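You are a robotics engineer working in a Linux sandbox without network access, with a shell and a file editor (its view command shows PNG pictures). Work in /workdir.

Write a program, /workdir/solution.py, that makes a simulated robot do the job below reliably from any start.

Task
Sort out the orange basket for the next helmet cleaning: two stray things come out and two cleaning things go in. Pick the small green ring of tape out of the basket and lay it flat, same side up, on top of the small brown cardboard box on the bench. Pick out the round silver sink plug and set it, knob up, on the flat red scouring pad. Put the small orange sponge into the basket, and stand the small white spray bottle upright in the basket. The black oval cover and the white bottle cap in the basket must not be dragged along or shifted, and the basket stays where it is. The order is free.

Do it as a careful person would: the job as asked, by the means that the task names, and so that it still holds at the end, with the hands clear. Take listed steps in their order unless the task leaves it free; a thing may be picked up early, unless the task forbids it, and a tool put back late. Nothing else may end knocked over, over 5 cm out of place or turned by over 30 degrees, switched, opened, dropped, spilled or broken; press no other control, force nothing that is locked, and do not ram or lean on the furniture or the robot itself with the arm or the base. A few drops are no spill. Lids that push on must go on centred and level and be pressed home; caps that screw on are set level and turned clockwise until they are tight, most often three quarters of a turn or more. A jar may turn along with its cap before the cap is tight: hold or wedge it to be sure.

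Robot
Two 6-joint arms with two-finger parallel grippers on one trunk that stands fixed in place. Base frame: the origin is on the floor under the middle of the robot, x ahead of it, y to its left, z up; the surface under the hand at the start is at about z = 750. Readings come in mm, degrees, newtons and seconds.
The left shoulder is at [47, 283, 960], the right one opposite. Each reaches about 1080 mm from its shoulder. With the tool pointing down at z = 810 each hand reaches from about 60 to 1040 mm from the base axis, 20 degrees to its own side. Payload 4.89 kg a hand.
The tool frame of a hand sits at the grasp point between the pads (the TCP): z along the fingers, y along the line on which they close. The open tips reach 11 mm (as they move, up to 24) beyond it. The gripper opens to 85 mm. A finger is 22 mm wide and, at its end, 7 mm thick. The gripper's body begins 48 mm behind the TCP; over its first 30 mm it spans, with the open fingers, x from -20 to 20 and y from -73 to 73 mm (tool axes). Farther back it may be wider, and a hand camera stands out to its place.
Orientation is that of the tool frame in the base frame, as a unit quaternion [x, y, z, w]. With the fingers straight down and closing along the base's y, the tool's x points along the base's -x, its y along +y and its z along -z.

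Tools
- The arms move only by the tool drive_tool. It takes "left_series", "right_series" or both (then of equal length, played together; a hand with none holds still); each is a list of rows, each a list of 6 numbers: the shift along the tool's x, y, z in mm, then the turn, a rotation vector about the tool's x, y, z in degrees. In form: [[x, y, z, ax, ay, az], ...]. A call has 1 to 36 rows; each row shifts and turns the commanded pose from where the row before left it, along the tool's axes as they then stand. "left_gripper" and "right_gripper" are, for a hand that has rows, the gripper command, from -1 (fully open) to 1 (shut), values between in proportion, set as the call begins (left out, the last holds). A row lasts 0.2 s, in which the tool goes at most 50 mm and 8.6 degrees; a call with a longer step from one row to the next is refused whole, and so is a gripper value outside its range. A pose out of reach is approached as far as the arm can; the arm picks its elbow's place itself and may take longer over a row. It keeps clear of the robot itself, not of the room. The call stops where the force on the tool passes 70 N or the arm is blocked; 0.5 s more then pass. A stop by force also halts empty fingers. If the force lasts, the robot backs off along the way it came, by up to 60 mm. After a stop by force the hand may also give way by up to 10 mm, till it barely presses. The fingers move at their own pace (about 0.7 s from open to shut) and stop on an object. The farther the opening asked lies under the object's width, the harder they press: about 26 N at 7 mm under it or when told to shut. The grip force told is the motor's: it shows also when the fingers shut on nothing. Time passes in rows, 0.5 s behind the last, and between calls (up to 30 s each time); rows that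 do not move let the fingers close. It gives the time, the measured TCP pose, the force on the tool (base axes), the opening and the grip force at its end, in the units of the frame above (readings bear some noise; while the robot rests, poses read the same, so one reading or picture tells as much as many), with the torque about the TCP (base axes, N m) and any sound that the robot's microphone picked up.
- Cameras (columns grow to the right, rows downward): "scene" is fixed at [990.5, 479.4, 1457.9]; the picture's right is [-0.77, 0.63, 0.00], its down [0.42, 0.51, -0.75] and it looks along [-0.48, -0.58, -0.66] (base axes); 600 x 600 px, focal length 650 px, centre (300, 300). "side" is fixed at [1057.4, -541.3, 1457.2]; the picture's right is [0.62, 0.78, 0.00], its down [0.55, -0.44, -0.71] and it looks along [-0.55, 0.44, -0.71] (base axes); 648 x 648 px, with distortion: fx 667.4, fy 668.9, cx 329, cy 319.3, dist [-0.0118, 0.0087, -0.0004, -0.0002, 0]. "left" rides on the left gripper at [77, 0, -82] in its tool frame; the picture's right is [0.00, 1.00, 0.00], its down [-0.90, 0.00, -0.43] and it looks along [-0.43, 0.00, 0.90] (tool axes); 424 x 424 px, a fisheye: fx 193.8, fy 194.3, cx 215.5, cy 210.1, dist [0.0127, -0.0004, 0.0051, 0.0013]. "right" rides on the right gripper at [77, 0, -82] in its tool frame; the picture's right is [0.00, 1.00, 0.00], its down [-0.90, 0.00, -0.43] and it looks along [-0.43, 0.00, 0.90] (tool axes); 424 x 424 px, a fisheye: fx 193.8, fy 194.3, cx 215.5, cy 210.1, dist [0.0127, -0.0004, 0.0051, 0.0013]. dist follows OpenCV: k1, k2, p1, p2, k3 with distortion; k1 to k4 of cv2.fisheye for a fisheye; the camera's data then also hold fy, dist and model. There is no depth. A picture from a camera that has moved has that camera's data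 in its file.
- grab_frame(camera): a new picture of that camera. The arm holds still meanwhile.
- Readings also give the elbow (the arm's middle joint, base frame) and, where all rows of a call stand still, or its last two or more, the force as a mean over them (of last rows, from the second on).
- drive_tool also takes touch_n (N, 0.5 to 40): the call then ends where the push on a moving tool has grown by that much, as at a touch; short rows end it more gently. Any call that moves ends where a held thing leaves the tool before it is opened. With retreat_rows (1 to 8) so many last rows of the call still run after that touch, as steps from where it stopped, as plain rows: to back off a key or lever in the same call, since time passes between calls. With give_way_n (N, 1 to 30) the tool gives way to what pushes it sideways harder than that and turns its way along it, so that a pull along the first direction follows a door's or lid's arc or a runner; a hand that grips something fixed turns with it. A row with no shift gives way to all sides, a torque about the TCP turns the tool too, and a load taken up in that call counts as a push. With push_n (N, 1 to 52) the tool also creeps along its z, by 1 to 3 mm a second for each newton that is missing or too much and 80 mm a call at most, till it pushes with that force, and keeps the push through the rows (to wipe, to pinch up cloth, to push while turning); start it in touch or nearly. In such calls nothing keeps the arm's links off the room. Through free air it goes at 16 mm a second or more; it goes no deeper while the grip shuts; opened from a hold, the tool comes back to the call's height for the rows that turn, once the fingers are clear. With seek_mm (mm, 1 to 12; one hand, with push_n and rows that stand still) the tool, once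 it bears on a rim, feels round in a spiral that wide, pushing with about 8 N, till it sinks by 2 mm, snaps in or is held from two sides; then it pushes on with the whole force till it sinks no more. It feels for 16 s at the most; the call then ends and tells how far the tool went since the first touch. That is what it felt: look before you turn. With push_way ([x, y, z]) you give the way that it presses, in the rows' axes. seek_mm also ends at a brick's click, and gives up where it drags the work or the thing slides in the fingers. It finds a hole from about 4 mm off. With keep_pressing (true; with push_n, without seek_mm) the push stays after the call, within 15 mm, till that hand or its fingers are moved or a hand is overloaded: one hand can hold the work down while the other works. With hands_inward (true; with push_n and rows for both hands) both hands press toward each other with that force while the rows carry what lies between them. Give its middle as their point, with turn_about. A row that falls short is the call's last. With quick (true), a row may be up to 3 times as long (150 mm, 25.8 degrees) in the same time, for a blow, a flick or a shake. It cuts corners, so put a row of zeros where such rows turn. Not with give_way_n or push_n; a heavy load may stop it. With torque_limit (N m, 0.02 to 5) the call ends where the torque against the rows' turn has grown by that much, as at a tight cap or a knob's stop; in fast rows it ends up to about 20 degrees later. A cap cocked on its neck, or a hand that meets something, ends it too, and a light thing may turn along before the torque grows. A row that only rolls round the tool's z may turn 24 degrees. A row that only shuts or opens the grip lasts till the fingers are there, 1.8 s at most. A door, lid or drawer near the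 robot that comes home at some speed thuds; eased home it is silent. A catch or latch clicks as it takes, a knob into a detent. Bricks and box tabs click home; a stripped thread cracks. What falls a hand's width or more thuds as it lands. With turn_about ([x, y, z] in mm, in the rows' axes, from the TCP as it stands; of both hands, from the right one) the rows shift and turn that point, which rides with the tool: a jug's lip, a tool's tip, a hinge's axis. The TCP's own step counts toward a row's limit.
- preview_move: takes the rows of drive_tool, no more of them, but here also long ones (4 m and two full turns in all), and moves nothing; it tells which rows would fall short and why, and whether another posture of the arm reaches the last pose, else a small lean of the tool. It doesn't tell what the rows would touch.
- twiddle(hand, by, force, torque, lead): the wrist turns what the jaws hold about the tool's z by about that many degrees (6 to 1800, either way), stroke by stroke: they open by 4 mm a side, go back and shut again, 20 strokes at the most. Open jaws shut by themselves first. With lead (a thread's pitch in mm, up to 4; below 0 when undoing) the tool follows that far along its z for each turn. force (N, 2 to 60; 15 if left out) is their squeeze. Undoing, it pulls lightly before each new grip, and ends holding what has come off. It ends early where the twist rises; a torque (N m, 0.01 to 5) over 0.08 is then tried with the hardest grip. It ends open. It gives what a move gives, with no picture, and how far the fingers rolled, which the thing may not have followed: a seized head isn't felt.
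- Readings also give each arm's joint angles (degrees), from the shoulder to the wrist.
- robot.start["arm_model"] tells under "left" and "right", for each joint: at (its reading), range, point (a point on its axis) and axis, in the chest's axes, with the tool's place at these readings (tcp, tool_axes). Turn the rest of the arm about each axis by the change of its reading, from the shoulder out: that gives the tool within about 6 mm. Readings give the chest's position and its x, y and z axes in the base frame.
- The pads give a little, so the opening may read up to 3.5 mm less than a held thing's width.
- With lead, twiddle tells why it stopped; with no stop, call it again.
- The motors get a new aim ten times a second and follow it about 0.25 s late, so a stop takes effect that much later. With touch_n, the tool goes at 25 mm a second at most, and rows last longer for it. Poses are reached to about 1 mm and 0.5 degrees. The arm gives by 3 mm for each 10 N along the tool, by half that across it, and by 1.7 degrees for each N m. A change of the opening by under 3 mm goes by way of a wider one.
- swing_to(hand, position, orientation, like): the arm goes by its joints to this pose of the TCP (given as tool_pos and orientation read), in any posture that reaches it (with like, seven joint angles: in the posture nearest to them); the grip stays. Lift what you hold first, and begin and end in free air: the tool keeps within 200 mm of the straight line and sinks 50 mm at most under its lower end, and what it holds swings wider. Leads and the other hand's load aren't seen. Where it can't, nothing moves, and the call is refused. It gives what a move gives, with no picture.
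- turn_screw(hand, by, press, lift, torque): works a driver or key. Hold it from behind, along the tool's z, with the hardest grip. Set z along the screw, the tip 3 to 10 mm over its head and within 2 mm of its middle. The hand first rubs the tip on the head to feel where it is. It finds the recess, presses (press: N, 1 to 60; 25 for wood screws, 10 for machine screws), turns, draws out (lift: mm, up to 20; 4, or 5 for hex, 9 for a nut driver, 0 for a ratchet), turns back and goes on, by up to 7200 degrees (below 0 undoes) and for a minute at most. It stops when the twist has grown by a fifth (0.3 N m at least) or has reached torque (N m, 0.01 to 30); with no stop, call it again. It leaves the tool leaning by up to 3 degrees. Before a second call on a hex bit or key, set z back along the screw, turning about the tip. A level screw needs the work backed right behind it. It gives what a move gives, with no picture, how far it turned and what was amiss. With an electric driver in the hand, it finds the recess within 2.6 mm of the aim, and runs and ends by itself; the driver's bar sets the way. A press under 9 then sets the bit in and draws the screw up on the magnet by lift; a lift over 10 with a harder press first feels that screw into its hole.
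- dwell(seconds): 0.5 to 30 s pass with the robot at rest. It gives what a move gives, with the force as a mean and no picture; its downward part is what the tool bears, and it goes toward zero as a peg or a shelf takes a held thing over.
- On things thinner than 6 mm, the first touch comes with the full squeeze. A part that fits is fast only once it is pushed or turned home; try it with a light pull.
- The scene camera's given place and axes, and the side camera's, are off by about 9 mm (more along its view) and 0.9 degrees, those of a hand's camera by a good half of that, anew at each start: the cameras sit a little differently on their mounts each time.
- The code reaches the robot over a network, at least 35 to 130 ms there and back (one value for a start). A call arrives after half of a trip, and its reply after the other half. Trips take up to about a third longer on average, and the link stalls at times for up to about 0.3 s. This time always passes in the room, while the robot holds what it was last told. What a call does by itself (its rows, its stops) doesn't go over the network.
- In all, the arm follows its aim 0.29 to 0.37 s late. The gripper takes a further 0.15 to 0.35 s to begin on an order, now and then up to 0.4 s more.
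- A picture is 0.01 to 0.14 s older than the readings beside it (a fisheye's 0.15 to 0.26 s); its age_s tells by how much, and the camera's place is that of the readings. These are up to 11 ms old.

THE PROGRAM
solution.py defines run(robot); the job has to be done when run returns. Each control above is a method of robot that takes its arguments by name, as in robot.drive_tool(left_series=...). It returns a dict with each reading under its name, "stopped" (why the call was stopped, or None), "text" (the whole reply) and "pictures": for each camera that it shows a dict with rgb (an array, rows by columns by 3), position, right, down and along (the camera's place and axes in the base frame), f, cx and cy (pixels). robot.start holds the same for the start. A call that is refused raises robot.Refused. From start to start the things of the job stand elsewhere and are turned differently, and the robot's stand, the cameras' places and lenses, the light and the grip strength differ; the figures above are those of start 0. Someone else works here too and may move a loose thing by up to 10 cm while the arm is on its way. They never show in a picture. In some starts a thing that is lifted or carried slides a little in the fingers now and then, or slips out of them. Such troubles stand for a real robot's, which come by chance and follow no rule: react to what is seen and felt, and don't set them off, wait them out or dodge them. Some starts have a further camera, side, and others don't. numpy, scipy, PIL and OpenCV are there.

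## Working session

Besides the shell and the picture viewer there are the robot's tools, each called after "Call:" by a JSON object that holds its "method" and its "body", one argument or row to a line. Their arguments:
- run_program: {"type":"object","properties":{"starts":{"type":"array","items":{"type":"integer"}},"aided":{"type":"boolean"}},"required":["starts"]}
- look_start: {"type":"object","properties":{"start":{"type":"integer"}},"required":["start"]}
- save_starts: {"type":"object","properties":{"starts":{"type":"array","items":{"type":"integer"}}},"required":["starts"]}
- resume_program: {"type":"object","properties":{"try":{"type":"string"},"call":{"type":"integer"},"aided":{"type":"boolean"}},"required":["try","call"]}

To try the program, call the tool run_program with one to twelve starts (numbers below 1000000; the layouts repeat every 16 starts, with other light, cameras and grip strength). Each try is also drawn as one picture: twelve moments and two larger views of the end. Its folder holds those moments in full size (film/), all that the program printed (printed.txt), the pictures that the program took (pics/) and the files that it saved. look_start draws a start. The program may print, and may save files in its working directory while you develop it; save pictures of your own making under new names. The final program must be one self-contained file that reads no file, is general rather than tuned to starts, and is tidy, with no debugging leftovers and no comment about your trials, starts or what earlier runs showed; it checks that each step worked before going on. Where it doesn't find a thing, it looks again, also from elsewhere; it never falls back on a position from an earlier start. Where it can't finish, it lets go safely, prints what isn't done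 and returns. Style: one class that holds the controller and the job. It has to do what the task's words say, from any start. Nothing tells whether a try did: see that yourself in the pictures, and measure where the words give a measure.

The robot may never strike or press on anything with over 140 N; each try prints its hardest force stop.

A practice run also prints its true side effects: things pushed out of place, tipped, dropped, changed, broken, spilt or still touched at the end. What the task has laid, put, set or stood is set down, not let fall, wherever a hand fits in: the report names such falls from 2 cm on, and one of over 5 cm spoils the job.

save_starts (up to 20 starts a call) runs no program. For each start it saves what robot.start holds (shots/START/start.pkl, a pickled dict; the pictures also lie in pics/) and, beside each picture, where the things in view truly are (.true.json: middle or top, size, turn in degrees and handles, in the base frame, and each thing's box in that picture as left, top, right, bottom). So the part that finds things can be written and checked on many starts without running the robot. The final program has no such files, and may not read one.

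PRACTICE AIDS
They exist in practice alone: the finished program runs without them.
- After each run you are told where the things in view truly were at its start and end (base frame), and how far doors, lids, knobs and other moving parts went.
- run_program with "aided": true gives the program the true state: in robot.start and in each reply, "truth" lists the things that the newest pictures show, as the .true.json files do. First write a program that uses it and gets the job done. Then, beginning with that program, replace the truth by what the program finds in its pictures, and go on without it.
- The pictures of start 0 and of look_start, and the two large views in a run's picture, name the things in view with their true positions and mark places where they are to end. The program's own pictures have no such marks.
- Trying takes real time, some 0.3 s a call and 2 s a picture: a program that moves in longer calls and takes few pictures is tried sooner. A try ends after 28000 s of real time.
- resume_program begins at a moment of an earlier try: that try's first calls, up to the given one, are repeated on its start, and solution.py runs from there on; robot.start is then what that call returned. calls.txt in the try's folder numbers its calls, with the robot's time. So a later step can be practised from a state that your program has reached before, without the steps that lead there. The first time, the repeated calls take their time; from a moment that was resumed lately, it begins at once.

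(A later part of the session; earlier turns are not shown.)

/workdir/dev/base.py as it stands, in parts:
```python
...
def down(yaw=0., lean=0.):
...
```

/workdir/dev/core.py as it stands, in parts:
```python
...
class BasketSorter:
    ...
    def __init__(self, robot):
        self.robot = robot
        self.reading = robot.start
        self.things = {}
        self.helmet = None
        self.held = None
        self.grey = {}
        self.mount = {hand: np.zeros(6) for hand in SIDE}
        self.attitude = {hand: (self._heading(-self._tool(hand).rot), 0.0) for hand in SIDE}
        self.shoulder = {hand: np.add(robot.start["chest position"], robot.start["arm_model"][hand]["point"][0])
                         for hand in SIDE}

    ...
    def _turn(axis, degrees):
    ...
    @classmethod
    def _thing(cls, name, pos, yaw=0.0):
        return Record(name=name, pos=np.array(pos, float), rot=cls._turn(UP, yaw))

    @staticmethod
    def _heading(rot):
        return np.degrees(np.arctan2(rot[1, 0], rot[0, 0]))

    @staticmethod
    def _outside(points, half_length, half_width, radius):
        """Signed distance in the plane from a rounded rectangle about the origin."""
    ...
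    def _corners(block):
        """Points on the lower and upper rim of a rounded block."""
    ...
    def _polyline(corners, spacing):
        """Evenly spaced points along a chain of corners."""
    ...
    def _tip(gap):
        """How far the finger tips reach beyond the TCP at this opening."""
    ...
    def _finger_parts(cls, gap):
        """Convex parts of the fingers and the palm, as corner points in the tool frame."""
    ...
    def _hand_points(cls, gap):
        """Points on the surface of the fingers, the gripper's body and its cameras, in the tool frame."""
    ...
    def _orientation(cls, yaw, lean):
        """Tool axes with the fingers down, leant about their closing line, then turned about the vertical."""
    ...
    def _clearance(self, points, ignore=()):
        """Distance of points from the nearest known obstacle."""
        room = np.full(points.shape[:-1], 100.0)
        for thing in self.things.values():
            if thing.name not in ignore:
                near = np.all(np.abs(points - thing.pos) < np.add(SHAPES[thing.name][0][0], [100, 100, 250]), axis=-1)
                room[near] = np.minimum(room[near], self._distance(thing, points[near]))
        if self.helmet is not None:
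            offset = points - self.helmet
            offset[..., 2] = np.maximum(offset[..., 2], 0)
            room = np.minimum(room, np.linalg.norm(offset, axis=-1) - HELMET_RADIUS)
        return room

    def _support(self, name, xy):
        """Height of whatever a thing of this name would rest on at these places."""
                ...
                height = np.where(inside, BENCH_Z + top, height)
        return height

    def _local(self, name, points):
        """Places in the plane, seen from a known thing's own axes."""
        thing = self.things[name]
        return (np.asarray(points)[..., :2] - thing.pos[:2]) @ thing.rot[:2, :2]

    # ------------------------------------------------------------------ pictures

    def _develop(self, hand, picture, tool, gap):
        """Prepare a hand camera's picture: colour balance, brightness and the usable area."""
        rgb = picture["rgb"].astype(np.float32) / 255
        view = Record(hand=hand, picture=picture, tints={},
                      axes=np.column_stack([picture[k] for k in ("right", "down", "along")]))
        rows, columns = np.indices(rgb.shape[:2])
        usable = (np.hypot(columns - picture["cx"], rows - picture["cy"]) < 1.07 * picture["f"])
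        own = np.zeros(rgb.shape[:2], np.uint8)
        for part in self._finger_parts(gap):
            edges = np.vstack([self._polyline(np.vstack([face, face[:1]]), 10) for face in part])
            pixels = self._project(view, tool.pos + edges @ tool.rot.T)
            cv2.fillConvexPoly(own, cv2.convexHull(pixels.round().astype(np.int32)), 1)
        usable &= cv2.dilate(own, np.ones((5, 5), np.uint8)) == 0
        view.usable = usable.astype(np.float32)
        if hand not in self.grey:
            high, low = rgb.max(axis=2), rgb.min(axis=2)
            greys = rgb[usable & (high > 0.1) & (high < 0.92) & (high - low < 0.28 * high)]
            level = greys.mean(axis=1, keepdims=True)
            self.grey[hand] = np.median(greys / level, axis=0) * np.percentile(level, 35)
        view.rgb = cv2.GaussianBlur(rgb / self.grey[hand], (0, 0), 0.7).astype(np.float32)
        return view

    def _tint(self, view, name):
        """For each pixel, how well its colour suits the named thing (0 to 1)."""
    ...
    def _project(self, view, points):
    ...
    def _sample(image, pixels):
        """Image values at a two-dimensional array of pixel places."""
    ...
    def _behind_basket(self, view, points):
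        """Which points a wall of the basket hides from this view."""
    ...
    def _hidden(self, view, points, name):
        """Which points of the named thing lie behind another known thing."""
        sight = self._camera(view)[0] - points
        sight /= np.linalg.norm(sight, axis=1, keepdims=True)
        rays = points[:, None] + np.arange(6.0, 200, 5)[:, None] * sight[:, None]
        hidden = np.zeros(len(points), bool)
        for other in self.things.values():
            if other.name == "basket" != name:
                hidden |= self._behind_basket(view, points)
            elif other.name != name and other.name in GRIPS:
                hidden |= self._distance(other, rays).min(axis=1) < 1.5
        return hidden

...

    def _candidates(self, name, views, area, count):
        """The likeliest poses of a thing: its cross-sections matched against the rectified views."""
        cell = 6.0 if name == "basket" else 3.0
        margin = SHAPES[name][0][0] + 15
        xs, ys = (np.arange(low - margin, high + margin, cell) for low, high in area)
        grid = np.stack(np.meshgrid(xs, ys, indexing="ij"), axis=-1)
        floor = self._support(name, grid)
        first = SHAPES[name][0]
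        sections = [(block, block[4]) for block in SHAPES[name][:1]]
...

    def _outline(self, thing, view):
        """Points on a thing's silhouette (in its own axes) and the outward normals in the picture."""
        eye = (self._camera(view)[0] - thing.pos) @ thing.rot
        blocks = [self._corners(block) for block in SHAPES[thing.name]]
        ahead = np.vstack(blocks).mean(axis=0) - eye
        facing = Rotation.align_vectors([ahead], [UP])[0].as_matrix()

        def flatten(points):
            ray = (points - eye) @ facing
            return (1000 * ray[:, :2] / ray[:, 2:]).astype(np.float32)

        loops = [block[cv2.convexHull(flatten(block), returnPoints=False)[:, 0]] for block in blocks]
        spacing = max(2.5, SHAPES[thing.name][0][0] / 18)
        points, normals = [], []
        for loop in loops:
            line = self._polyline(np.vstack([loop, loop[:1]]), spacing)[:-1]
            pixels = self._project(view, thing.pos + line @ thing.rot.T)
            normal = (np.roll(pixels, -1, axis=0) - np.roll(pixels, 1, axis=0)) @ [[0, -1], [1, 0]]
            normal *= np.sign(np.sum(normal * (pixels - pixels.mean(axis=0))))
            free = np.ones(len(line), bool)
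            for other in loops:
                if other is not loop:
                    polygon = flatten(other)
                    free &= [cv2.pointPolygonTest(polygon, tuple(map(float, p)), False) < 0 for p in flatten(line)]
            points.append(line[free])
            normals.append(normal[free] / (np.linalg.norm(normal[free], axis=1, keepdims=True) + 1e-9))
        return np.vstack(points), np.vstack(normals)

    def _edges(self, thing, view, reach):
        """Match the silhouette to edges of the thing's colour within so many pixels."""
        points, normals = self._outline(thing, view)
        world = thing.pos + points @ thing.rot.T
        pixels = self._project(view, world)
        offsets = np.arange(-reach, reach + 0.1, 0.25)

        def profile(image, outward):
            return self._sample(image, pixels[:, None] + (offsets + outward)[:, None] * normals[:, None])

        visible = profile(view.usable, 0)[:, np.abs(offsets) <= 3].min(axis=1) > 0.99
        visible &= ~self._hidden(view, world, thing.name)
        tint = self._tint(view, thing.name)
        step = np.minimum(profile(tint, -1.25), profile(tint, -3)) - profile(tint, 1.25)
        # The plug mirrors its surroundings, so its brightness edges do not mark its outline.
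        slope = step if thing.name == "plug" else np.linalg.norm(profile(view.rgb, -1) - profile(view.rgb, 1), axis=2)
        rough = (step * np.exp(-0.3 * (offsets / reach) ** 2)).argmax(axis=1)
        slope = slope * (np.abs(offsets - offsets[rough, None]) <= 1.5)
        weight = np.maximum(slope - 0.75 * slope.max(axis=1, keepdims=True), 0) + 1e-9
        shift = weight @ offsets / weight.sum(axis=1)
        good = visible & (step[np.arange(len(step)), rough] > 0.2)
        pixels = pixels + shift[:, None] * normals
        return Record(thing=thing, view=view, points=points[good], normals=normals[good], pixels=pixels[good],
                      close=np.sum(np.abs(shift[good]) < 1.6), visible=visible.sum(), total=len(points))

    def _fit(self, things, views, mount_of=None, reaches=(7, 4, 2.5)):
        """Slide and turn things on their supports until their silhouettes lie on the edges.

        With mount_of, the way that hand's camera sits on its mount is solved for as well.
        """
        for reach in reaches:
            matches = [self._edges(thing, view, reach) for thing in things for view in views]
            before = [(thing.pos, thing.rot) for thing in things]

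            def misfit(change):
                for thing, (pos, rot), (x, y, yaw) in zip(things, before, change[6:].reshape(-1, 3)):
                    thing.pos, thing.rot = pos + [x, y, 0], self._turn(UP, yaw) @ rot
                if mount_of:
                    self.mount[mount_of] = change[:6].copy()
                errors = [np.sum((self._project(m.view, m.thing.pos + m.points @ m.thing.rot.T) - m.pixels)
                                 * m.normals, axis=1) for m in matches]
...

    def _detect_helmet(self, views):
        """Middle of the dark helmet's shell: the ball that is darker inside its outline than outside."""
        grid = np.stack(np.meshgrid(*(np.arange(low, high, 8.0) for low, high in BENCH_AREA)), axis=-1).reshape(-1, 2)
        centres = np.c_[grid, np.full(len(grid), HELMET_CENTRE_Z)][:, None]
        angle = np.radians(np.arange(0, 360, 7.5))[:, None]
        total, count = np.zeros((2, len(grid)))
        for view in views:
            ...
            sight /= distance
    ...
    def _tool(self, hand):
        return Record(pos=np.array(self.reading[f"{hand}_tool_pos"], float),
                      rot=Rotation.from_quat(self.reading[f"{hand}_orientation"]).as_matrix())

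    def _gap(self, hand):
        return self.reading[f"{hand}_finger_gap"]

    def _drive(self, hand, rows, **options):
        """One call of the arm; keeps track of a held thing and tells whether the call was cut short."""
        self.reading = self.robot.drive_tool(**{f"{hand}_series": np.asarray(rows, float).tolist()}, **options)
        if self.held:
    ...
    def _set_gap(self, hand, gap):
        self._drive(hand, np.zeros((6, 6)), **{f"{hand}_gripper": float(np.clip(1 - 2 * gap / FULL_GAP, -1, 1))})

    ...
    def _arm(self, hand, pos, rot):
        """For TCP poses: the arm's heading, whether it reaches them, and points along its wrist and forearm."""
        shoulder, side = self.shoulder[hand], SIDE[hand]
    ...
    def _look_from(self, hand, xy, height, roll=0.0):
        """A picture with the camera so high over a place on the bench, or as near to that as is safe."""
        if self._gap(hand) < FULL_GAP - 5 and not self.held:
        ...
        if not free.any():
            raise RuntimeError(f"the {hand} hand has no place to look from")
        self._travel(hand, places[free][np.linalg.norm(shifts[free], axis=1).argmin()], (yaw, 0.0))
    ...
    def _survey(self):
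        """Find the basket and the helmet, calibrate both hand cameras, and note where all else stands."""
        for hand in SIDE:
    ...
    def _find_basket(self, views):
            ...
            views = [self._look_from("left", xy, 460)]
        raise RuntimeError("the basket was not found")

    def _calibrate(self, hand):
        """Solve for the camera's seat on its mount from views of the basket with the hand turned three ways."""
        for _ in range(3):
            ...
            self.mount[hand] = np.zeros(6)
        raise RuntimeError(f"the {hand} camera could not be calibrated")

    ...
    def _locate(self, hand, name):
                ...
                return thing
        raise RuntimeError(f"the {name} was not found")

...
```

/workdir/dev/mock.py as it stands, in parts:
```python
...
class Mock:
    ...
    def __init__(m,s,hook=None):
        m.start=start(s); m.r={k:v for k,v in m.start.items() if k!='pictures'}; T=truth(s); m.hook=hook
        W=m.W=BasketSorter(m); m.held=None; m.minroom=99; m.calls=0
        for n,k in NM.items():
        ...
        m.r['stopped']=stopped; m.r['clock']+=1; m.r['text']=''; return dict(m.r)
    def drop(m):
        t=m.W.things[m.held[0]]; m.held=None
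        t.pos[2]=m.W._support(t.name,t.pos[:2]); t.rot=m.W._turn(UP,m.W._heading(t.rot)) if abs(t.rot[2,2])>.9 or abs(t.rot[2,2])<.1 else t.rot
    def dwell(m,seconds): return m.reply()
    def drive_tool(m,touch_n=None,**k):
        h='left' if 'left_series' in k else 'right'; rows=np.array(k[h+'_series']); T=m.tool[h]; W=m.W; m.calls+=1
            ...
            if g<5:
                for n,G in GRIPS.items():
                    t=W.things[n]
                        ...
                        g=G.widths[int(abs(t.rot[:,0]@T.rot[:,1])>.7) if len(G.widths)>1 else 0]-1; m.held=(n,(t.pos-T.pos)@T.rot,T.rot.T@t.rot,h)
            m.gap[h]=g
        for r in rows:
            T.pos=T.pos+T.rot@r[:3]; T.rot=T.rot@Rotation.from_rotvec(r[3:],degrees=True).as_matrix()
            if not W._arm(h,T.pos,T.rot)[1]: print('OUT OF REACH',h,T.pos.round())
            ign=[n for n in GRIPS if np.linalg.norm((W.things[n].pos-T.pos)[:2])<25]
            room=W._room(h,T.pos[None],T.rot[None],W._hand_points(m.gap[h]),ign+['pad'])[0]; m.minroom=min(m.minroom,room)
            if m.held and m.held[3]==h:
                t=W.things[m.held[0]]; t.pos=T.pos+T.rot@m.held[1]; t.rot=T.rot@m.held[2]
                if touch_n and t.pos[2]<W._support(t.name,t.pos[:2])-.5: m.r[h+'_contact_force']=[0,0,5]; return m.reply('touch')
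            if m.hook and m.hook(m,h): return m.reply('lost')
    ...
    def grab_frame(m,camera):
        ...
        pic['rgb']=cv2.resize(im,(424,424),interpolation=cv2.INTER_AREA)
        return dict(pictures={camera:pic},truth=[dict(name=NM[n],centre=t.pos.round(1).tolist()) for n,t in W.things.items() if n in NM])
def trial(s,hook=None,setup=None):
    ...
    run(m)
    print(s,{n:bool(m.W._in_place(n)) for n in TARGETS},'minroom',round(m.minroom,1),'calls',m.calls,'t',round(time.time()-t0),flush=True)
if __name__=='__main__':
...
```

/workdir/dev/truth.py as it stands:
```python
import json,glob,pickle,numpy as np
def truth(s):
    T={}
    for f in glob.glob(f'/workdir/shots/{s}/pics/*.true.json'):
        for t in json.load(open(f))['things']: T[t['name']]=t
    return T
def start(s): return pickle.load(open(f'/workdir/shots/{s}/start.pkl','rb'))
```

```bash
cd /workdir; mkdir -p dev/v1; cp dev/p_*.py dev/wrap.py dev/mock.py dev/v1/
cat > dev/p_head.py <<'E'
"""Sort out the orange basket: tape onto the box, plug onto the pad, sponge and bottle in.

Things are found with the hand cameras, by fitting their known shapes to the edges in the
pictures. Grips and paths are chosen for the room that they leave. Lengths are in mm and angles
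in degrees, in the robot's base frame unless a name says otherwise.
"""
from types import SimpleNamespace as Record

import cv2
import numpy as np
from scipy.optimize import least_squares
from scipy.spatial.transform import Rotation

BENCH_Z = 750.0
BENCH_AREA = ((300.0, 960.0), (-660.0, 660.0))
UP = np.array([0.0, 0.0, 1.0])

# A thing is a stack of rounded blocks: half length, half width, corner radius, bottom, top
# and, where the block narrows downward, by how much.
SHAPES = {
    "basket": [(142.6, 100, 20, 122, 128), (149, 34, 12, 124, 127), (133, 91, 8, 0, 122, 14)],
    "tape": [(31, 31, 31, 0, 19)],
    "plug": [(33.5, 33.5, 33.5, 0, 3), (10, 10, 10, 3, 27)],
    "cap": [(14, 14, 14, 0, 18)],
    "cover": [(29, 20, 20, 0, 8), (41, 11, 11, 0, 8)],
    "box": [(42.5, 30, 1, 0, 40)],
    "pad": [(74.3, 49.3, 3, 0, 9)],
    "sponge": [(23.4, 17.5, 7, 2, 23)],
    "bottle": [(18.5, 18.5, 18.5, 1, 100), (12.3, 12.3, 12.3, 100, 129), (7.3, 7.3, 7.3, 129, 152)],
}
BASKET_FLOOR = (117, 75, 4)      # inner half length, half width, height
BASKET_MOUTH = (130, 88, 130)
TAPE_HOLE_RADIUS = 19
HELMET_RADIUS = 130
HELMET_CENTRE_Z = BENCH_Z + 128
TARGETS = {"tape": "box", "plug": "pad", "sponge": "basket", "bottle": "basket"}
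TUMBLERS = ("tape", "bottle")    # things whose tilt is measured, since they can come to rest aslant

# Hue range in degrees and saturation range of the coloured things.
COLOURS = {
    "basket": ((6, 31), (0.42, 1.2)),
    "sponge": ((18, 34), (0.62, 1.2)),
    "pad": ((-14, 7), (0.42, 1.2)),
    "box": ((27, 46), (0.22, 0.62)),
    "tape": ((75, 170), (0.18, 1.2)),
}

# Ways to hold a thing.
#   width, least  its width between the pads, and the least that the opening reads while it is held
#   play          how much wider the fingers open for it
#   height        of the grip point on the thing's axis
#   depth         how far the fingers may reach under that point
#   turns         of the hand about that axis
#   slants        of the hand against that axis, the best first
#   cost          how much less this way is liked, in mm of room
ALL_ROUND = tuple(range(0, 360, 10))
STEEP = (0, -10, 10, -18, 18, -26, 26, -34, 34)
ASLANT = (-32, 32, -45, 45, -60, 60, -75, 75, -90, 90, -105, 105)
GRIPS = {
    "tape": [Record(width=62, least=56, play=14, height=10, depth=7.5, turns=ALL_ROUND, slants=STEEP, cost=0)],
    "plug": [Record(width=21, least=16, play=17, height=17, depth=10, turns=ALL_ROUND, slants=STEEP, cost=0)],
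    "sponge": [Record(width=35, least=2, play=18, height=12, depth=9.5, turns=(0, 180), slants=STEEP, cost=0),
               Record(width=47, least=2, play=18, height=12, depth=9.5, turns=(90, 270), slants=STEEP, cost=0)],
    "bottle": [Record(width=37, least=32, play=22, height=72, depth=15.5, turns=ALL_ROUND, slants=ASLANT, cost=0),
               Record(width=25, least=20, play=22, height=119, depth=11, turns=ALL_ROUND, slants=STEEP, cost=5)],
}

SIDE = {"left": 1, "right": -1}
FULL_GAP = 85.2
EMPTY_GAP = 1.5
CAMERA_IN_TOOL = np.array([77.0, 0.0, -82.0])
WRIST_BACK, WRIST_LINK, WRIST_OFFSET = 242, 100, 134
ARM_REACH = (200, 800)           # from the shoulder to the end of the forearm
ROLL_LIMIT = 165
LEAN_LIMIT = 60
HIGH_Z = BENCH_Z + 380           # TCP height that clears everything on the bench
LEAST_ROOM, AMPLE_ROOM = 3, 16
STAGES = (90, 35, 0)             # heights over its goal at which a sinking hand stops to look


class BasketSorter:
    """The controller of both arms and the job that they do."""

    def __init__(self, robot):
        self.robot = robot
        self.reading = robot.start
        self.troubles = (RuntimeError, robot.Refused)
        self.things = {}
        self.helmet = None
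        self.bench = None
        self.held = None
        self.placed = set()
        self.active = None
        self.grey = {}
        self.mount = {hand: np.zeros(6) for hand in SIDE}
        self.attitude = {hand: self._read_attitude(hand, 0.0) for hand in SIDE}
        self.shoulder = {hand: np.add(robot.start["chest position"], robot.start["arm_model"][hand]["point"][0])
                         for hand in SIDE}

E
python3 - <<'E'
p='/workdir/dev/p_geom.py'; s=open(p).read()
s=s.replace('''    def _thing(cls, name, pos, yaw=0.0):
        return Record(name=name, pos=np.array(pos, float), rot=cls._turn(UP, yaw))

    @staticmethod
    def _heading(rot):
        return np.degrees(np.arctan2(rot[1, 0], rot[0, 0]))
''','''    def _thing(cls, name, foot, yaw=0.0, tilt=0.0):
        return Record(name=name, pos=np.array(foot, float), rot=cls._turn(UP, yaw) @ cls._turn((0, 1, 0), tilt))

    @staticmethod
    def _heading(direction):
        return np.degrees(np.arctan2(direction[1], direction[0]))

    @staticmethod
    def _tilt(thing):
        return np.degrees(np.arccos(np.clip(thing.rot[2, 2], -1, 1)))

    @staticmethod
    def _middle(thing):
        return thing.pos + thing.rot[:, 2] * SHAPES[thing.name][-1][4] / 2
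''')
s=s.replace('''                near = np.all(np.abs(points - thing.pos) < np.add(SHAPES[thing.name][0][0], [100, 100, 250]), axis=-1)
''','''                size = max(SHAPES[thing.name][0][0], SHAPES[thing.name][-1][4] / 2)
                near = np.all(np.abs(points - self._middle(thing)) < size + 100, axis=-1)
''')
open(p,'w').write(s)

p='/workdir/dev/p_see.py'; s=open(p).read()
a=s.index('    def _develop'); b=s.index('        if hand not in self.grey')
s=s[:a]+'''    def _develop(self, hand, picture):
        """Prepare a hand camera's picture: colour balance, brightness and the usable area."""
        rgb = picture["rgb"].astype(np.float32) / 255
        view = Record(hand=hand, picture=picture, tints={},
                      axes=np.column_stack([picture[k] for k in ("right", "down", "along")]))
        tool = self._tool(hand)
        parts = [np.vstack([self._polyline([*face, face[0]], 10) for face in part])
                 for part in self._finger_parts(self._gap(hand))]
        if self.held and self.held.hand == hand:
            parts.append(self._load_points())
        own = np.zeros(rgb.shape[:2], np.uint8)
        for part in parts:
            pixels = self._project(view, tool.pos + part @ tool.rot.T)
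            cv2.fillConvexPoly(own, cv2.convexHull(pixels.round().astype(np.int32)), 1)
        rows, columns = np.indices(own.shape)
        usable = np.hypot(columns - picture["cx"], rows - picture["cy"]) < 1.07 * picture["f"]
        usable &= cv2.dilate(own, np.ones((5, 5), np.uint8)) == 0
        view.usable = usable.astype(np.float32)
'''+s[b:]
a=s.index('    def _candidates'); b=s.index('    def _outline')
s=s[:a]+'''    def _scan(self, name, sections, views, area, count):
        """The likeliest places and headings at which the views show these cross-sections (outline, height)."""
        first = sections[0][0]
        cell = 6.0 if name == "basket" else 3.0
        margin = first[0] + 15
        xs, ys = (np.arange(low - margin, high + margin, cell) for low, high in area)
        grid = np.stack(np.meshgrid(xs, ys, indexing="ij"), axis=-1)
        floor = self._support(name, grid)
        yaws = [0] if first[0] == first[1] else range(0, 180, 12)
        span = np.arange(-int(margin / cell) - 6, int(margin / cell) + 7) * cell
        stencil = np.stack(np.meshgrid(span, span, indexing="ij"), axis=-1)
        depth = {"basket": 14, "tape": first[1] - TAPE_HOLE_RADIUS}.get(name, np.inf)
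        scores = np.zeros((len(yaws), *floor.shape), np.float32)
        for outline, height in sections:
            points = np.dstack([grid, floor + height])
            seen, tint = np.zeros((2, *floor.shape), np.float32)
            for view in views:
                pixels = self._project(view, points)
                weight = self._sample(view.usable, pixels)
                if name != "basket":
                    weight[self._behind_basket(view, points)] = 0
                weight *= (400 / np.linalg.norm(points - view.picture["position"], axis=-1)) ** 2
                seen += weight
                tint += weight * self._sample(self._tint(view, name), pixels)
            known = (seen > 0.02).astype(np.float32)
            tint = known * tint / np.maximum(seen, 0.02)
            for score, yaw in zip(scores, yaws):
                distance = self._outside(stencil @ self._turn(UP, yaw)[:2, :2], *outline[:3])
                for sign, band in ((1, (distance < 0) & (distance > -depth)), (-1, (distance > 2) & (distance < 14))):
                    kernel = (band / band.sum()).astype(np.float32)
                    cover = np.maximum(cv2.filter2D(known, -1, kernel), 0.5)
                    score += sign * cv2.filter2D(tint, -1, kernel) / cover / len(sections)
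        best = scores.max(axis=0)
        for axis, (low, high) in enumerate(area):
            best[(grid[..., axis] < low) | (grid[..., axis] > high)] = 0
        found = []
        while len(found) < count and best.max() > 0.12:
            at = np.unravel_index(best.argmax(), best.shape)
            found.append((np.array([*grid[at], floor[at]]), yaws[scores[(slice(None), *at)].argmax()]))
            best[np.linalg.norm(grid - grid[at], axis=-1) < 30] = 0
        return found

    def _candidates(self, name, views, area):
        """Rough poses of a thing, the likeliest first: upright, then fallen over."""
        blocks = SHAPES[name]
        sections = [(blocks[0], blocks[0][4])]
        if name == "bottle":
            sections = [(blocks[0], 35), (blocks[0], 90), (blocks[1], 120), (blocks[2], 148)]
        for place, yaw in self._scan(name, sections, views, area, 4):
            yield self._thing(name, place, yaw)
        if name == "bottle":
            radius, half = blocks[0][0], 55
            for place, yaw in self._scan(name, [((half, radius, 8), 22)], views, area, 2):
                for tilt in (90, -90, 55, -55):
                    thing = self._thing(name, place + radius * abs(np.sin(np.radians(tilt))) * UP, yaw, tilt)
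                    thing.pos[:2] -= half * thing.rot[:2, 2]
                    yield thing

'''+s[b:]
a=s.index('    def _edges'); b=s.index('    def _detect_helmet')
s=s[:a]+'''    def _edges(self, thing, view, reach):
        """Match the silhouette to edges of the thing's colour within so many pixels (more, if it is close)."""
        points, normals = self._outline(thing, view)
        world = thing.pos + points @ thing.rot.T
        pixels = self._project(view, world)
        zoom = max(1.0, 220 / np.linalg.norm(self._middle(thing) - view.picture["position"]))
        offsets = np.arange(-reach, reach + 0.1, 0.25)

        def profile(image, outward):
            return self._sample(image, pixels[:, None] + zoom * (offsets + outward)[:, None] * normals[:, None])

        visible = profile(view.usable, 0)[:, np.abs(offsets) <= 3].min(axis=1) > 0.99
        visible &= ~self._hidden(view, world, thing.name)
        tint = self._tint(view, thing.name)
        step = np.minimum(profile(tint, -1.25), profile(tint, -3)) - profile(tint, 1.25)
        # The plug mirrors its surroundings, so its brightness edges do not mark its outline.
        slope = step if thing.name == "plug" else np.linalg.norm(profile(view.rgb, -1) - profile(view.rgb, 1), axis=2)
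        rough = (step * np.exp(-0.3 * (offsets / reach) ** 2)).argmax(axis=1)
        slope = slope * (np.abs(offsets - offsets[rough, None]) <= 1.5)
        weight = np.maximum(slope - 0.75 * slope.max(axis=1, keepdims=True), 0) + 1e-9
        shift = weight @ offsets / weight.sum(axis=1)
        good = visible & (step[np.arange(len(step)), rough] > 0.2)
        pixels = pixels + zoom * shift[:, None] * normals
        return Record(thing=thing, view=view, points=points[good], normals=normals[good], pixels=pixels[good],
                      close=np.sum(np.abs(shift[good]) < 1.6), visible=visible.sum(), total=len(points))

    def _fit(self, things, views, reaches=(7, 4, 2.5), mount_of=None, tumble=False):
        """Slide and turn things on their supports until their silhouettes lie on the edges.

        With tumble they may also tilt and rise. With mount_of, the way that this hand's camera
        sits on its mount is solved for as well.
        """
        freedoms = np.eye(6) if tumble else np.eye(6)[[0, 1, 5]]
        for reach in reaches:
            matches = [self._edges(thing, view, reach) for thing in things for view in views]
            before = [(thing.pos, thing.rot) for thing in things]

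            def misfit(change):
                for thing, (pos, rot), step in zip(things, before, change[6:].reshape(len(things), -1) @ freedoms):
                    thing.pos, thing.rot = pos + step[:3], self._turn(step[3:], 1.0) @ rot
                if mount_of:
                    self.mount[mount_of] = change[:6].copy()
                errors = [np.sum((self._project(m.view, m.thing.pos + m.points @ m.thing.rot.T) - m.pixels)
                                 * m.normals, axis=1) for m in matches]
                return np.concatenate([*errors, change[:6] * [0.1, 0.1, 0.1, 1, 1, 1], 0.05 * change[6:]])

            start = np.r_[self.mount[mount_of] if mount_of else np.zeros(6), np.zeros(len(freedoms) * len(things))]
            misfit(least_squares(misfit, start, loss="cauchy", f_scale=reach / 4, max_nfev=15).x)

    def _agreement(self, thing, views):
        """Share of the visible silhouette that lies on an edge; little counts for less."""
        matches = [self._edges(thing, view, 2.5) for view in views]
        visible = sum(match.visible for match in matches)
        return sum(match.close for match in matches) / max(visible, 0.5 * matches[0].total)

    def _detect(self, name, views, near=None, radius=130, least=0.5):
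        """Find a thing in these views, near a place or anywhere on the bench; None if it is not there."""
        area = BENCH_AREA if near is None else [(c - radius, c + radius) for c in near[:2]]
        rated = []
        for thing in self._candidates(name, views, area):
            self._fit([thing], views)
            agreement = self._agreement(thing, views)
            if agreement > 0.85:
                return thing
            rated.append((agreement, thing))
        if name in TUMBLERS:
            for _, resting in sorted(rated, key=lambda entry: -entry[0])[:4]:
                thing = Record(**vars(resting))
                self._fit([thing], views, (10, 7, 4, 2.5), tumble=True)
                rise = thing.pos[2] - self._support(name, thing.pos[:2])
                if -5 < rise < 50 and self._tilt(thing) < 110:
                    rated.append((self._agreement(thing, views) - 0.15, thing))
        agreement, thing = max(rated, key=lambda entry: entry[0], default=(0, None))
        return thing if agreement > least else None

'''+s[b:]
s=s.replace('''            elif other.name != name and other.name in GRIPS:
''','''            elif other.name != name and other.name in TARGETS:
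''')
open(p,'w').write(s)
E
cat > dev/p_move.py <<'E'
    # ------------------------------------------------------------------ moving

    def _tool(self, hand):
        return Record(pos=np.array(self.reading[f"{hand}_tool_pos"], float),
                      rot=Rotation.from_quat(self.reading[f"{hand}_orientation"]).as_matrix())

    def _gap(self, hand):
        return self.reading[f"{hand}_finger_gap"]

    def _read_attitude(self, hand, rough_yaw):
        """Yaw and lean of the tool, keeping count of whole turns."""
        rot = self._tool(hand).rot
        yaw = self._heading(rot[:, 1]) - 90
        return rough_yaw + (yaw - rough_yaw + 180) % 360 - 180, np.degrees(np.arcsin(rot[2, 0]))

    def _load_points(self):
        """Points on the held thing in the tool frame, also where it would be after sliding a little."""
        corners = np.vstack([self._corners(block)[::2] for block in SHAPES[self.held.name]])
        return self.held.pos + np.vstack([corners, corners - 12 * UP]) @ self.held.rot.T

    def _body_points(self, hand):
        points = self._hand_points(self._gap(hand))
        return np.vstack([points, self._load_points()]) if self.held else points

    def _drive(self, hand, rows, **options):
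        """One call of the arm; tells whether it was cut short, and raises if a held thing is lost."""
        self.reading = self.robot.drive_tool(**{f"{hand}_series": np.asarray(rows, float).tolist()}, **options)
        held = self.held
        if held and self._gap(hand) < EMPTY_GAP:
            self.held = None
            below = (self._tool(hand).pos + self._tool(hand).rot @ held.pos)[:2]
            self.things[held.name] = self._thing(held.name, [*below, self._support(held.name, below)])
            raise RuntimeError(f"the {held.name} slipped out of the fingers")
        if held and held.name == "bottle" and self._gap(hand) < held.least:
            # It has slid on to its neck and now hangs lower.
            held.pos, held.least = held.pos - 40 * held.rot[:, 2], 0
        return bool(self.reading["stopped"])

    def _set_gap(self, hand, gap):
        self._drive(hand, np.zeros((6, 6)), **{f"{hand}_gripper": float(np.clip(1 - 2 * gap / FULL_GAP, -1, 1))})

    def _follow(self, hand, way, step, touch=None):
        """Go through poses (x, y, z, yaw, lean) at up to step mm a row. With touch (N), tell if it met something."""
        way = np.vstack([[*self._tool(hand).pos, *self.attitude[hand]], way])
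        legs = np.diff(way, axis=0)
        rows = np.maximum(np.linalg.norm(legs[:, :3], axis=1) / step, np.linalg.norm(legs[:, 3:], axis=1) / 7.5)
        rows = np.r_[0, np.cumsum(rows + 1e-6)]
        shares = np.linspace(0, 1, int(rows[-1] * (1 if touch else np.pi / 2)) + 2)[1:]
        if not touch:
            shares = (1 - np.cos(np.pi * shares)) / 2
        poses = np.column_stack([np.interp(shares * rows[-1], rows, column) for column in way.T])
        for batch in np.array_split(poses, -(-len(poses) // 35)):
            tool, series = self._tool(hand), []
            for pose in batch:
                ahead = Record(pos=pose[:3], rot=self._orientation(*pose[3:]))
                series.append([*(ahead.pos - tool.pos) @ tool.rot,
                               *Rotation.from_matrix(tool.rot.T @ ahead.rot).as_rotvec(degrees=True)])
                tool = ahead
            try:
                stopped = self._drive(hand, [*series, np.zeros(6)], **({"touch_n": touch} if touch else {}))
            finally:
                self.attitude[hand] = self._read_attitude(hand, batch[:, 3].mean())
            if stopped and touch:
                return True
            if stopped:
                raise RuntimeError(f"the {hand} arm was stopped ({self.reading['stopped']})")
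            miss = np.linalg.norm(self._tool(hand).pos - batch[-1, :3])
            if miss > 15 or np.abs(self.attitude[hand] - batch[-1, 3:]).max() > 4:
                raise RuntimeError(f"the {hand} arm fell short of its goal")
        self.attitude[hand] = tuple(way[-1, 3:])
        return False

    def _move(self, hand, pos, step=30.0, touch=None):
        """Go straight to a place without turning the hand."""
        return self._follow(hand, [*pos, *self.attitude[hand]], step, touch)

    def _rise(self, hand, z, step=30.0):
        pos = self._tool(hand).pos
        if pos[2] < z - 3:
            self._move(hand, [pos[0], pos[1], z], step)

    def _arm(self, hand, pos, rot):
        """For TCP poses: the arm's heading, whether it reaches them, and points along its wrist and forearm."""
        shoulder, side = self.shoulder[hand], SIDE[hand]
        wrist = pos - WRIST_BACK * rot[..., 2]
        x, y = np.moveaxis((wrist - shoulder)[..., :2], -1, 0)
        heading = np.arctan2(y, x) + side * np.arcsin(np.minimum(WRIST_OFFSET / np.hypot(x, y), 1))
        across = np.stack([-np.sin(heading), np.cos(heading), np.zeros_like(heading)], axis=-1)
        link = np.cross(rot[..., 2], across)
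        link /= np.linalg.norm(link, axis=-1, keepdims=True)
        knuckle = wrist - WRIST_LINK * link
        forearm = knuckle + side * WRIST_OFFSET * across
        stretch = np.linalg.norm(forearm - shoulder, axis=-1)
        reached = (stretch > ARM_REACH[0]) & (stretch < ARM_REACH[1])
        reached &= -np.sum(link * rot[..., 0], axis=-1) > np.cos(np.radians(ROLL_LIMIT))
        joints = [wrist, knuckle, (knuckle + forearm) / 2]
        joints += [forearm + share * (shoulder - forearm) for share in (0, 0.15, 0.3)]
        return Record(heading=np.degrees(heading), reached=reached, joints=np.stack(joints, axis=-2))

    def _room(self, hand, pos, rot, points, ignore=()):
        """For TCP poses: the least clearance of these tool points and of the arm behind them."""
        world = pos[:, None] + points @ np.swapaxes(rot, 1, 2)
        joints = self._arm(hand, pos, rot).joints
        body = world[:, points[:, 2] < -70]
        return np.min([self._clearance(world, ignore).min(axis=1), body[..., 2].min(axis=1) - BENCH_Z,
                       self._clearance(joints, ignore).min(axis=1) - 60,
                       joints[..., 2].min(axis=1) - BENCH_Z - 60], axis=0)

    def _cruise(self, hand, pos, attitude):
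        """Go to a pose or straight over it: up first, then across as low as is safe along the way."""
        if self.active not in (hand, None):
            self._park()
        self.active = hand
        tool, points = self._tool(hand), self._body_points(hand)
        way = np.linspace([*tool.pos, *self.attitude[hand]], [*pos, *attitude], 36)
        rots = np.array([self._orientation(*pose[3:]) for pose in way])
        way[:, 2] = BENCH_Z + (60 if self.held else 170) - (rots[:, 2] @ points.T).min(axis=1)
        tight = np.ones(len(way), bool)
        while tight.any():
            tight[tight] = self._room(hand, way[tight, :3], rots[tight], points) < 25
            way[tight, 2] += 15
        way[[0, -1], 2] = np.maximum(way[[0, -1], 2], [tool.pos[2], pos[2]])
        along = np.linspace(0, np.linalg.norm((way[-1] - way[0]) * [1, 1, 0, 1, 1]), len(way))
        way[:, 2] = np.max(way[:, 2] - np.maximum(np.abs(along - along[:, None]) - 25, 0), axis=1)
        self._rise(hand, way[0, 2])
        self._follow(hand, way[1:], 35 if self.held else 45)

    def _park(self):
        """Take the working hand back to its own side, high over the bench."""
        hand = self.active
        self._cruise(hand, [340.0, self.shoulder[hand][1] + SIDE[hand] * 120, HIGH_Z], (0.0, 0.0))
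        self.active = None

    # ------------------------------------------------------------------ looking

    def _look(self, hand):
        return self._develop(hand, self.robot.grab_frame(camera=hand)["pictures"][hand])

    def _look_from(self, hand, xy, height, roll=0.0):
        """A picture with the camera so high over a place on the bench, or as near to that as is safe."""
        eye = np.array([xy[0], xy[1], BENCH_Z + height])
        inward = np.append(self.shoulder[hand][:2] - eye[:2], 0)
        inward /= np.linalg.norm(inward)
        yaw = float(self._arm(hand, eye, self._orientation(0, 0)).heading) + roll
        rot = self._orientation(yaw, 0)
        shifts = np.array([back * inward + up * UP for back in range(0, 400, 20) for up in range(0, 200, 25)])
        places = eye - rot @ CAMERA_IN_TOOL + shifts[np.argsort(np.linalg.norm(shifts, axis=1))]
        points = self._body_points(hand)
        for place in places[self._arm(hand, places + 30 * UP, rot).reached]:
            if self._room(hand, place[None], rot[None], points)[0] > 30:
                self._cruise(hand, place, (yaw, 0.0))
                if self._tool(hand).pos[2] > place[2] + 10:
                    self._move(hand, place)
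                return self._look(hand)
        raise RuntimeError(f"the {hand} hand has no place to look from")

    @staticmethod
    def _lookouts(hand):
        """Places from which one hand's camera sees its half of the bench."""
        return [(x, SIDE[hand] * y) for x, y in ((600, 320), (450, 120), (720, 80), (450, 480))]

    def _survey(self):
        """Find the basket and the helmet, calibrate both hand cameras, and note where all else stands."""
        for hand in SIDE:
            self._rise(hand, HIGH_Z)
        views = []
        for hand in SIDE:
            x, y = self._lookouts(hand)[0]
            self._follow(hand, [x + CAMERA_IN_TOOL[0], y, HIGH_Z, 0.0, 0.0], 45)
            views.append(self._look(hand))
        self.active = "right"
        self._find_basket(views)
        self.helmet = self._detect_helmet(views[:1])
        if self.helmet is not None:
            closer = self._look_from("left", self.helmet[:2] - [HELMET_RADIUS + 60, 0], 460)
            self.helmet = self._detect_helmet([views[0], closer])
        for hand in SIDE:
            self._calibrate(hand)
        for name in ("box", "pad", "sponge", "bottle"):
            thing = self._detect(name, views)
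            if thing:
                self.things[name] = thing
        self.bench = cv2.convexHull(np.array([thing.pos[:2] for thing in self.things.values()], np.float32))

    def _find_basket(self, views):
        lookouts = [(hand, xy) for hand in SIDE for xy in self._lookouts(hand)[1:]]
        while not (basket := next(self._candidates("basket", views, BENCH_AREA), None)):
            if not lookouts:
                raise RuntimeError("the basket was not found")
            views = [self._look_from(*lookouts.pop(0), 460)]
        self.things["basket"] = basket

    def _calibrate(self, hand):
        """Solve for the camera's seat on its mount from views of the basket with the hand turned three ways."""
        for _ in range(3):
            centre = self.things["basket"].pos
            views = [self._look_from(hand, centre, 370, roll) for roll in (-115, 0, 115)]
            self._find_basket(views[-1:])
            marks = [self.things["basket"]]
            marks += filter(None, (self._detect(name, views[-1:], marks[0].pos) for name in ("tape", "cap")))
            self._fit(marks, views, (12, 7, 4, 2.5, 2.5), mount_of=hand)
            if all(self._agreement(mark, [view]) > 0.7 for mark in marks for view in views):
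                marks += filter(None, (self._detect(name, views, marks[0].pos) for name in ("plug", "cover")))
                self.things.update((mark.name, mark) for mark in marks)
                return
            self.mount[hand] = np.zeros(6)
        raise RuntimeError(f"the {hand} camera could not be calibrated")

    def _refresh(self, view, needed=None):
        """Hold what is known against a new view; tell whether anything has moved or the needed thing is gone."""
        eye, changed = view.picture["position"], False
        for name, known in self.things.items():
            if np.linalg.norm((known.pos - eye)[:2]) > 300 or name == "basket" and eye[2] < BENCH_Z + 230:
                continue
            match = self._edges(known, view, 2.5)
            if match.visible < 0.3 * match.total or match.close > 0.5 * match.visible:
                continue
            found = self._detect(name, [view], self._middle(known), least=0.5 if name == needed else 0.75)
            if found and np.linalg.norm(self._middle(found) - self._middle(known)) > 5:
                self.things[name], changed = found, True
            changed |= name == needed and not found
        return changed

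    def _examine(self, hand, name, near):
        """Measure a thing from straight above and, where its tilt is in doubt, from aside as well."""
        height = 400 if name == "bottle" else 370 if name == "basket" else 280
        views = [self._look_from(hand, near, height)]
        thing = self._detect(name, views, near, 160)
        if thing and np.linalg.norm(self._middle(thing)[:2] - near[:2]) > 40:
            views = [self._look_from(hand, self._middle(thing), height)]
            thing = self._detect(name, views, self._middle(thing), 60)
        if thing and (name == "bottle" or self._tilt(thing) > 1):
            aside = self.things["basket"].pos - self._middle(thing)
            aside[2] = 0
            views.append(self._look_from(hand, self._middle(thing) + 110 * aside / np.linalg.norm(aside), height))
            thing = self._detect(name, views, self._middle(thing), 60, least=0.6)
        if thing:
            self.things[name] = thing
        self._refresh(views[0])
        return thing

    def _locate(self, hand, name):
        """Find a thing: where it last was, then from beside that place, then all over the bench."""
        hands = [hand] if self.held else sorted(SIDE, key=lambda other: other != hand)
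        lookouts = [(each, xy, 460) for each in hands for xy in self._lookouts(each)]
        if name in self.things:
            last = self._middle(self.things[name])
            if self._examine(hand, name, last):
                return
            lookouts = [(hand, last[:2] + shift, 370) for shift in ((-70, 60), (30, -90))] + lookouts
        for each, xy, height in lookouts:
            thing = self._detect(name, [self._look_from(each, xy, height)])
            if thing and self._examine(each, name, self._middle(thing)):
                return
        raise RuntimeError(f"the {name} was not found")

E
cat > dev/p_job.py <<'E'
    # ------------------------------------------------------------------ planning

    def _poses(self, hand, point, yaws, lean, offset, points, ignore):
        """The hand poses with enough room that bring a point of the tool frame (offset) to a place."""
        rots = np.array([self._orientation(yaw, lean) for yaw in yaws])
        places = point - rots @ offset
        arm = self._arm(hand, places, rots)
        yaws = arm.heading + (yaws - arm.heading + 180) % 360 - 180
        room = self._room(hand, places, rots, points, (*ignore, "pad"))
        usable = (room > LEAST_ROOM) & arm.reached & self._arm(hand, places + 130 * UP, rots).reached
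        outward = np.maximum(-rots[:, 0, 2], 0)
        merit = np.minimum(room, AMPLE_ROOM) - 0.012 * np.abs(yaws - self.attitude[hand][0]) - 4 * outward
        return [Record(pos=places[i], attitude=(yaws[i], lean), merit=merit[i]) for i in np.flatnonzero(usable)]

    @staticmethod
    def _best(options):
        return max(filter(None, options), key=lambda option: option.merit, default=None)

    def _spots(self, name, where):
        """Places on the box, on the pad, in the basket or on the bench, each with the room that a thing has there."""
        if where in ("box", "pad"):
            return [(self.things[where].pos + SHAPES[where][0][4] * UP, AMPLE_ROOM)]
        if where == "basket":
            grid = [(x, y, BASKET_FLOOR[2]) for x in range(-100, 101, 5) for y in range(-55, 56, 5)]
            places = self.things[where].pos + grid @ self.things[where].rot.T
        else:
            xs, ys = (np.arange(low, high, 15) for low, high in BENCH_AREA)
            places = np.array([(x, y, BENCH_Z) for x in xs for y in ys
                               if cv2.pointPolygonTest(self.bench, (x, y), False) >= 0]).reshape(-1, 3)
        half_length, half_width, radius = SHAPES[name][0][:3]
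        room = self._clearance(places + 5 * UP, (name,)) - np.hypot(half_length - radius, half_width - radius) - radius
        spots = []
        while len(spots) < 6 and room.max(initial=0) > LEAST_ROOM:
            best = room.argmax()
            spots.append((places[best], room[best]))
            room[np.linalg.norm(places - places[best], axis=1) < (25 if where == "basket" else 60)] = 0
        return spots

    def _plan_set_down(self, hold, where):
        """The best pose in which a thing that is held like this rests on its target or on the bench.

        If the hand cannot lean far enough to stand it up, it is laid where a better grip has room.
        """
        hand, name, grip = hold.hand, hold.name, hold.grip
        points = self._hand_points(grip.width + grip.play)
        yaws = self._heading(self.things["basket" if where == "bench" else where].rot[:, 0]) + np.arange(0, 360, 15)
        options = []
        for spot, room in self._spots(name, where):
            if abs(hold.slant) <= LEAN_LIMIT:
                foot = hold.pos - hold.rot[:, 2] * 0
                poses = self._poses(hand, spot, yaws, hold.slant, foot, points, (name,))
            elif where == "bench":
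                side, axis = np.sign(hold.slant), hold.rot[:, 2]
                point, offset = spot + SHAPES[name][0][0] * UP, hold.pos + grip.height * axis
                lying = np.vstack([points] + [hold.pos + self._corners(block) @ hold.rot.T for block in SHAPES[name]])
                regrips = self._poses(hand, point, yaws, -45 * side, offset, points, (name,))
                roomy = np.array([pose.attitude[0] for pose in regrips if pose.merit > AMPLE_ROOM / 2])
                poses = self._poses(hand, point, roomy, hold.slant - 90 * side, offset, lying, (name,)) if len(roomy) else []
            else:
                poses = []
            for pose in poses:
                pose.merit += min(room - AMPLE_ROOM, 0) + 0.04 * min(room, 60)
                pose.where = where
            options += poses
        return self._best(options)

    def _hold(self, hand, name, grip, slant, lean):
        """How a thing sits in the fingers when it is gripped at this slant, with the hand at this lean."""
        rot = self._orientation(0, slant).T
        inset = min(11, (grip.depth - 11 * abs(np.sin(np.radians(lean)))) / np.cos(np.radians(lean)))
        point = (self._tip(grip.width) - inset) * UP
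        return Record(hand=hand, name=name, grip=grip, slant=slant, least=grip.least,
                      pos=point - grip.height * rot[:, 2], rot=rot)

    def _plan_grip(self, hand, name):
        """The grip that leaves the most room both where the thing is and where it is to go next."""
        thing, best = self.things[name], None
        tilt = self._tilt(thing)
        ways = [(grip.cost + 0.15 * (abs(slant) - abs(grip.slants[0])), grip, slant)
                for grip in GRIPS[name] for slant in grip.slants]
        for cost, grip, slant in sorted(ways, key=lambda way: way[0]):
            if best and best.merit > AMPLE_ROOM - cost:
                break
            if tilt < 6:
                attitudes = [(self._heading(thing.rot[:, 0]) + np.array(grip.turns), slant)]
            else:
                towards = np.array([self._heading(thing.rot[:, 2])])
                attitudes = [(towards, slant + tilt), (towards + 180, slant - tilt)]
            for yaws, lean in attitudes:
                if abs(lean) > LEAN_LIMIT:
                    continue
                hold = self._hold(hand, name, grip, slant, lean)
                points = self._hand_points(grip.width + grip.play)
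                pose = self._best(self._poses(hand, thing.pos, yaws, lean, hold.pos, points, (name,)))
                if not pose or best and pose.merit - cost < best.merit:
                    continue
                end = self._plan_set_down(hold, TARGETS[name])
                if not end and tilt >= 6:
                    end = self._plan_set_down(hold, "bench")
                if end:
                    pose.merit = min(pose.merit, end.merit + 2) - cost - 3 * (end.where == "bench")
                    pose.hold = hold
                    best = self._best([best, pose])
        return best

    def _choose_hand(self, name):
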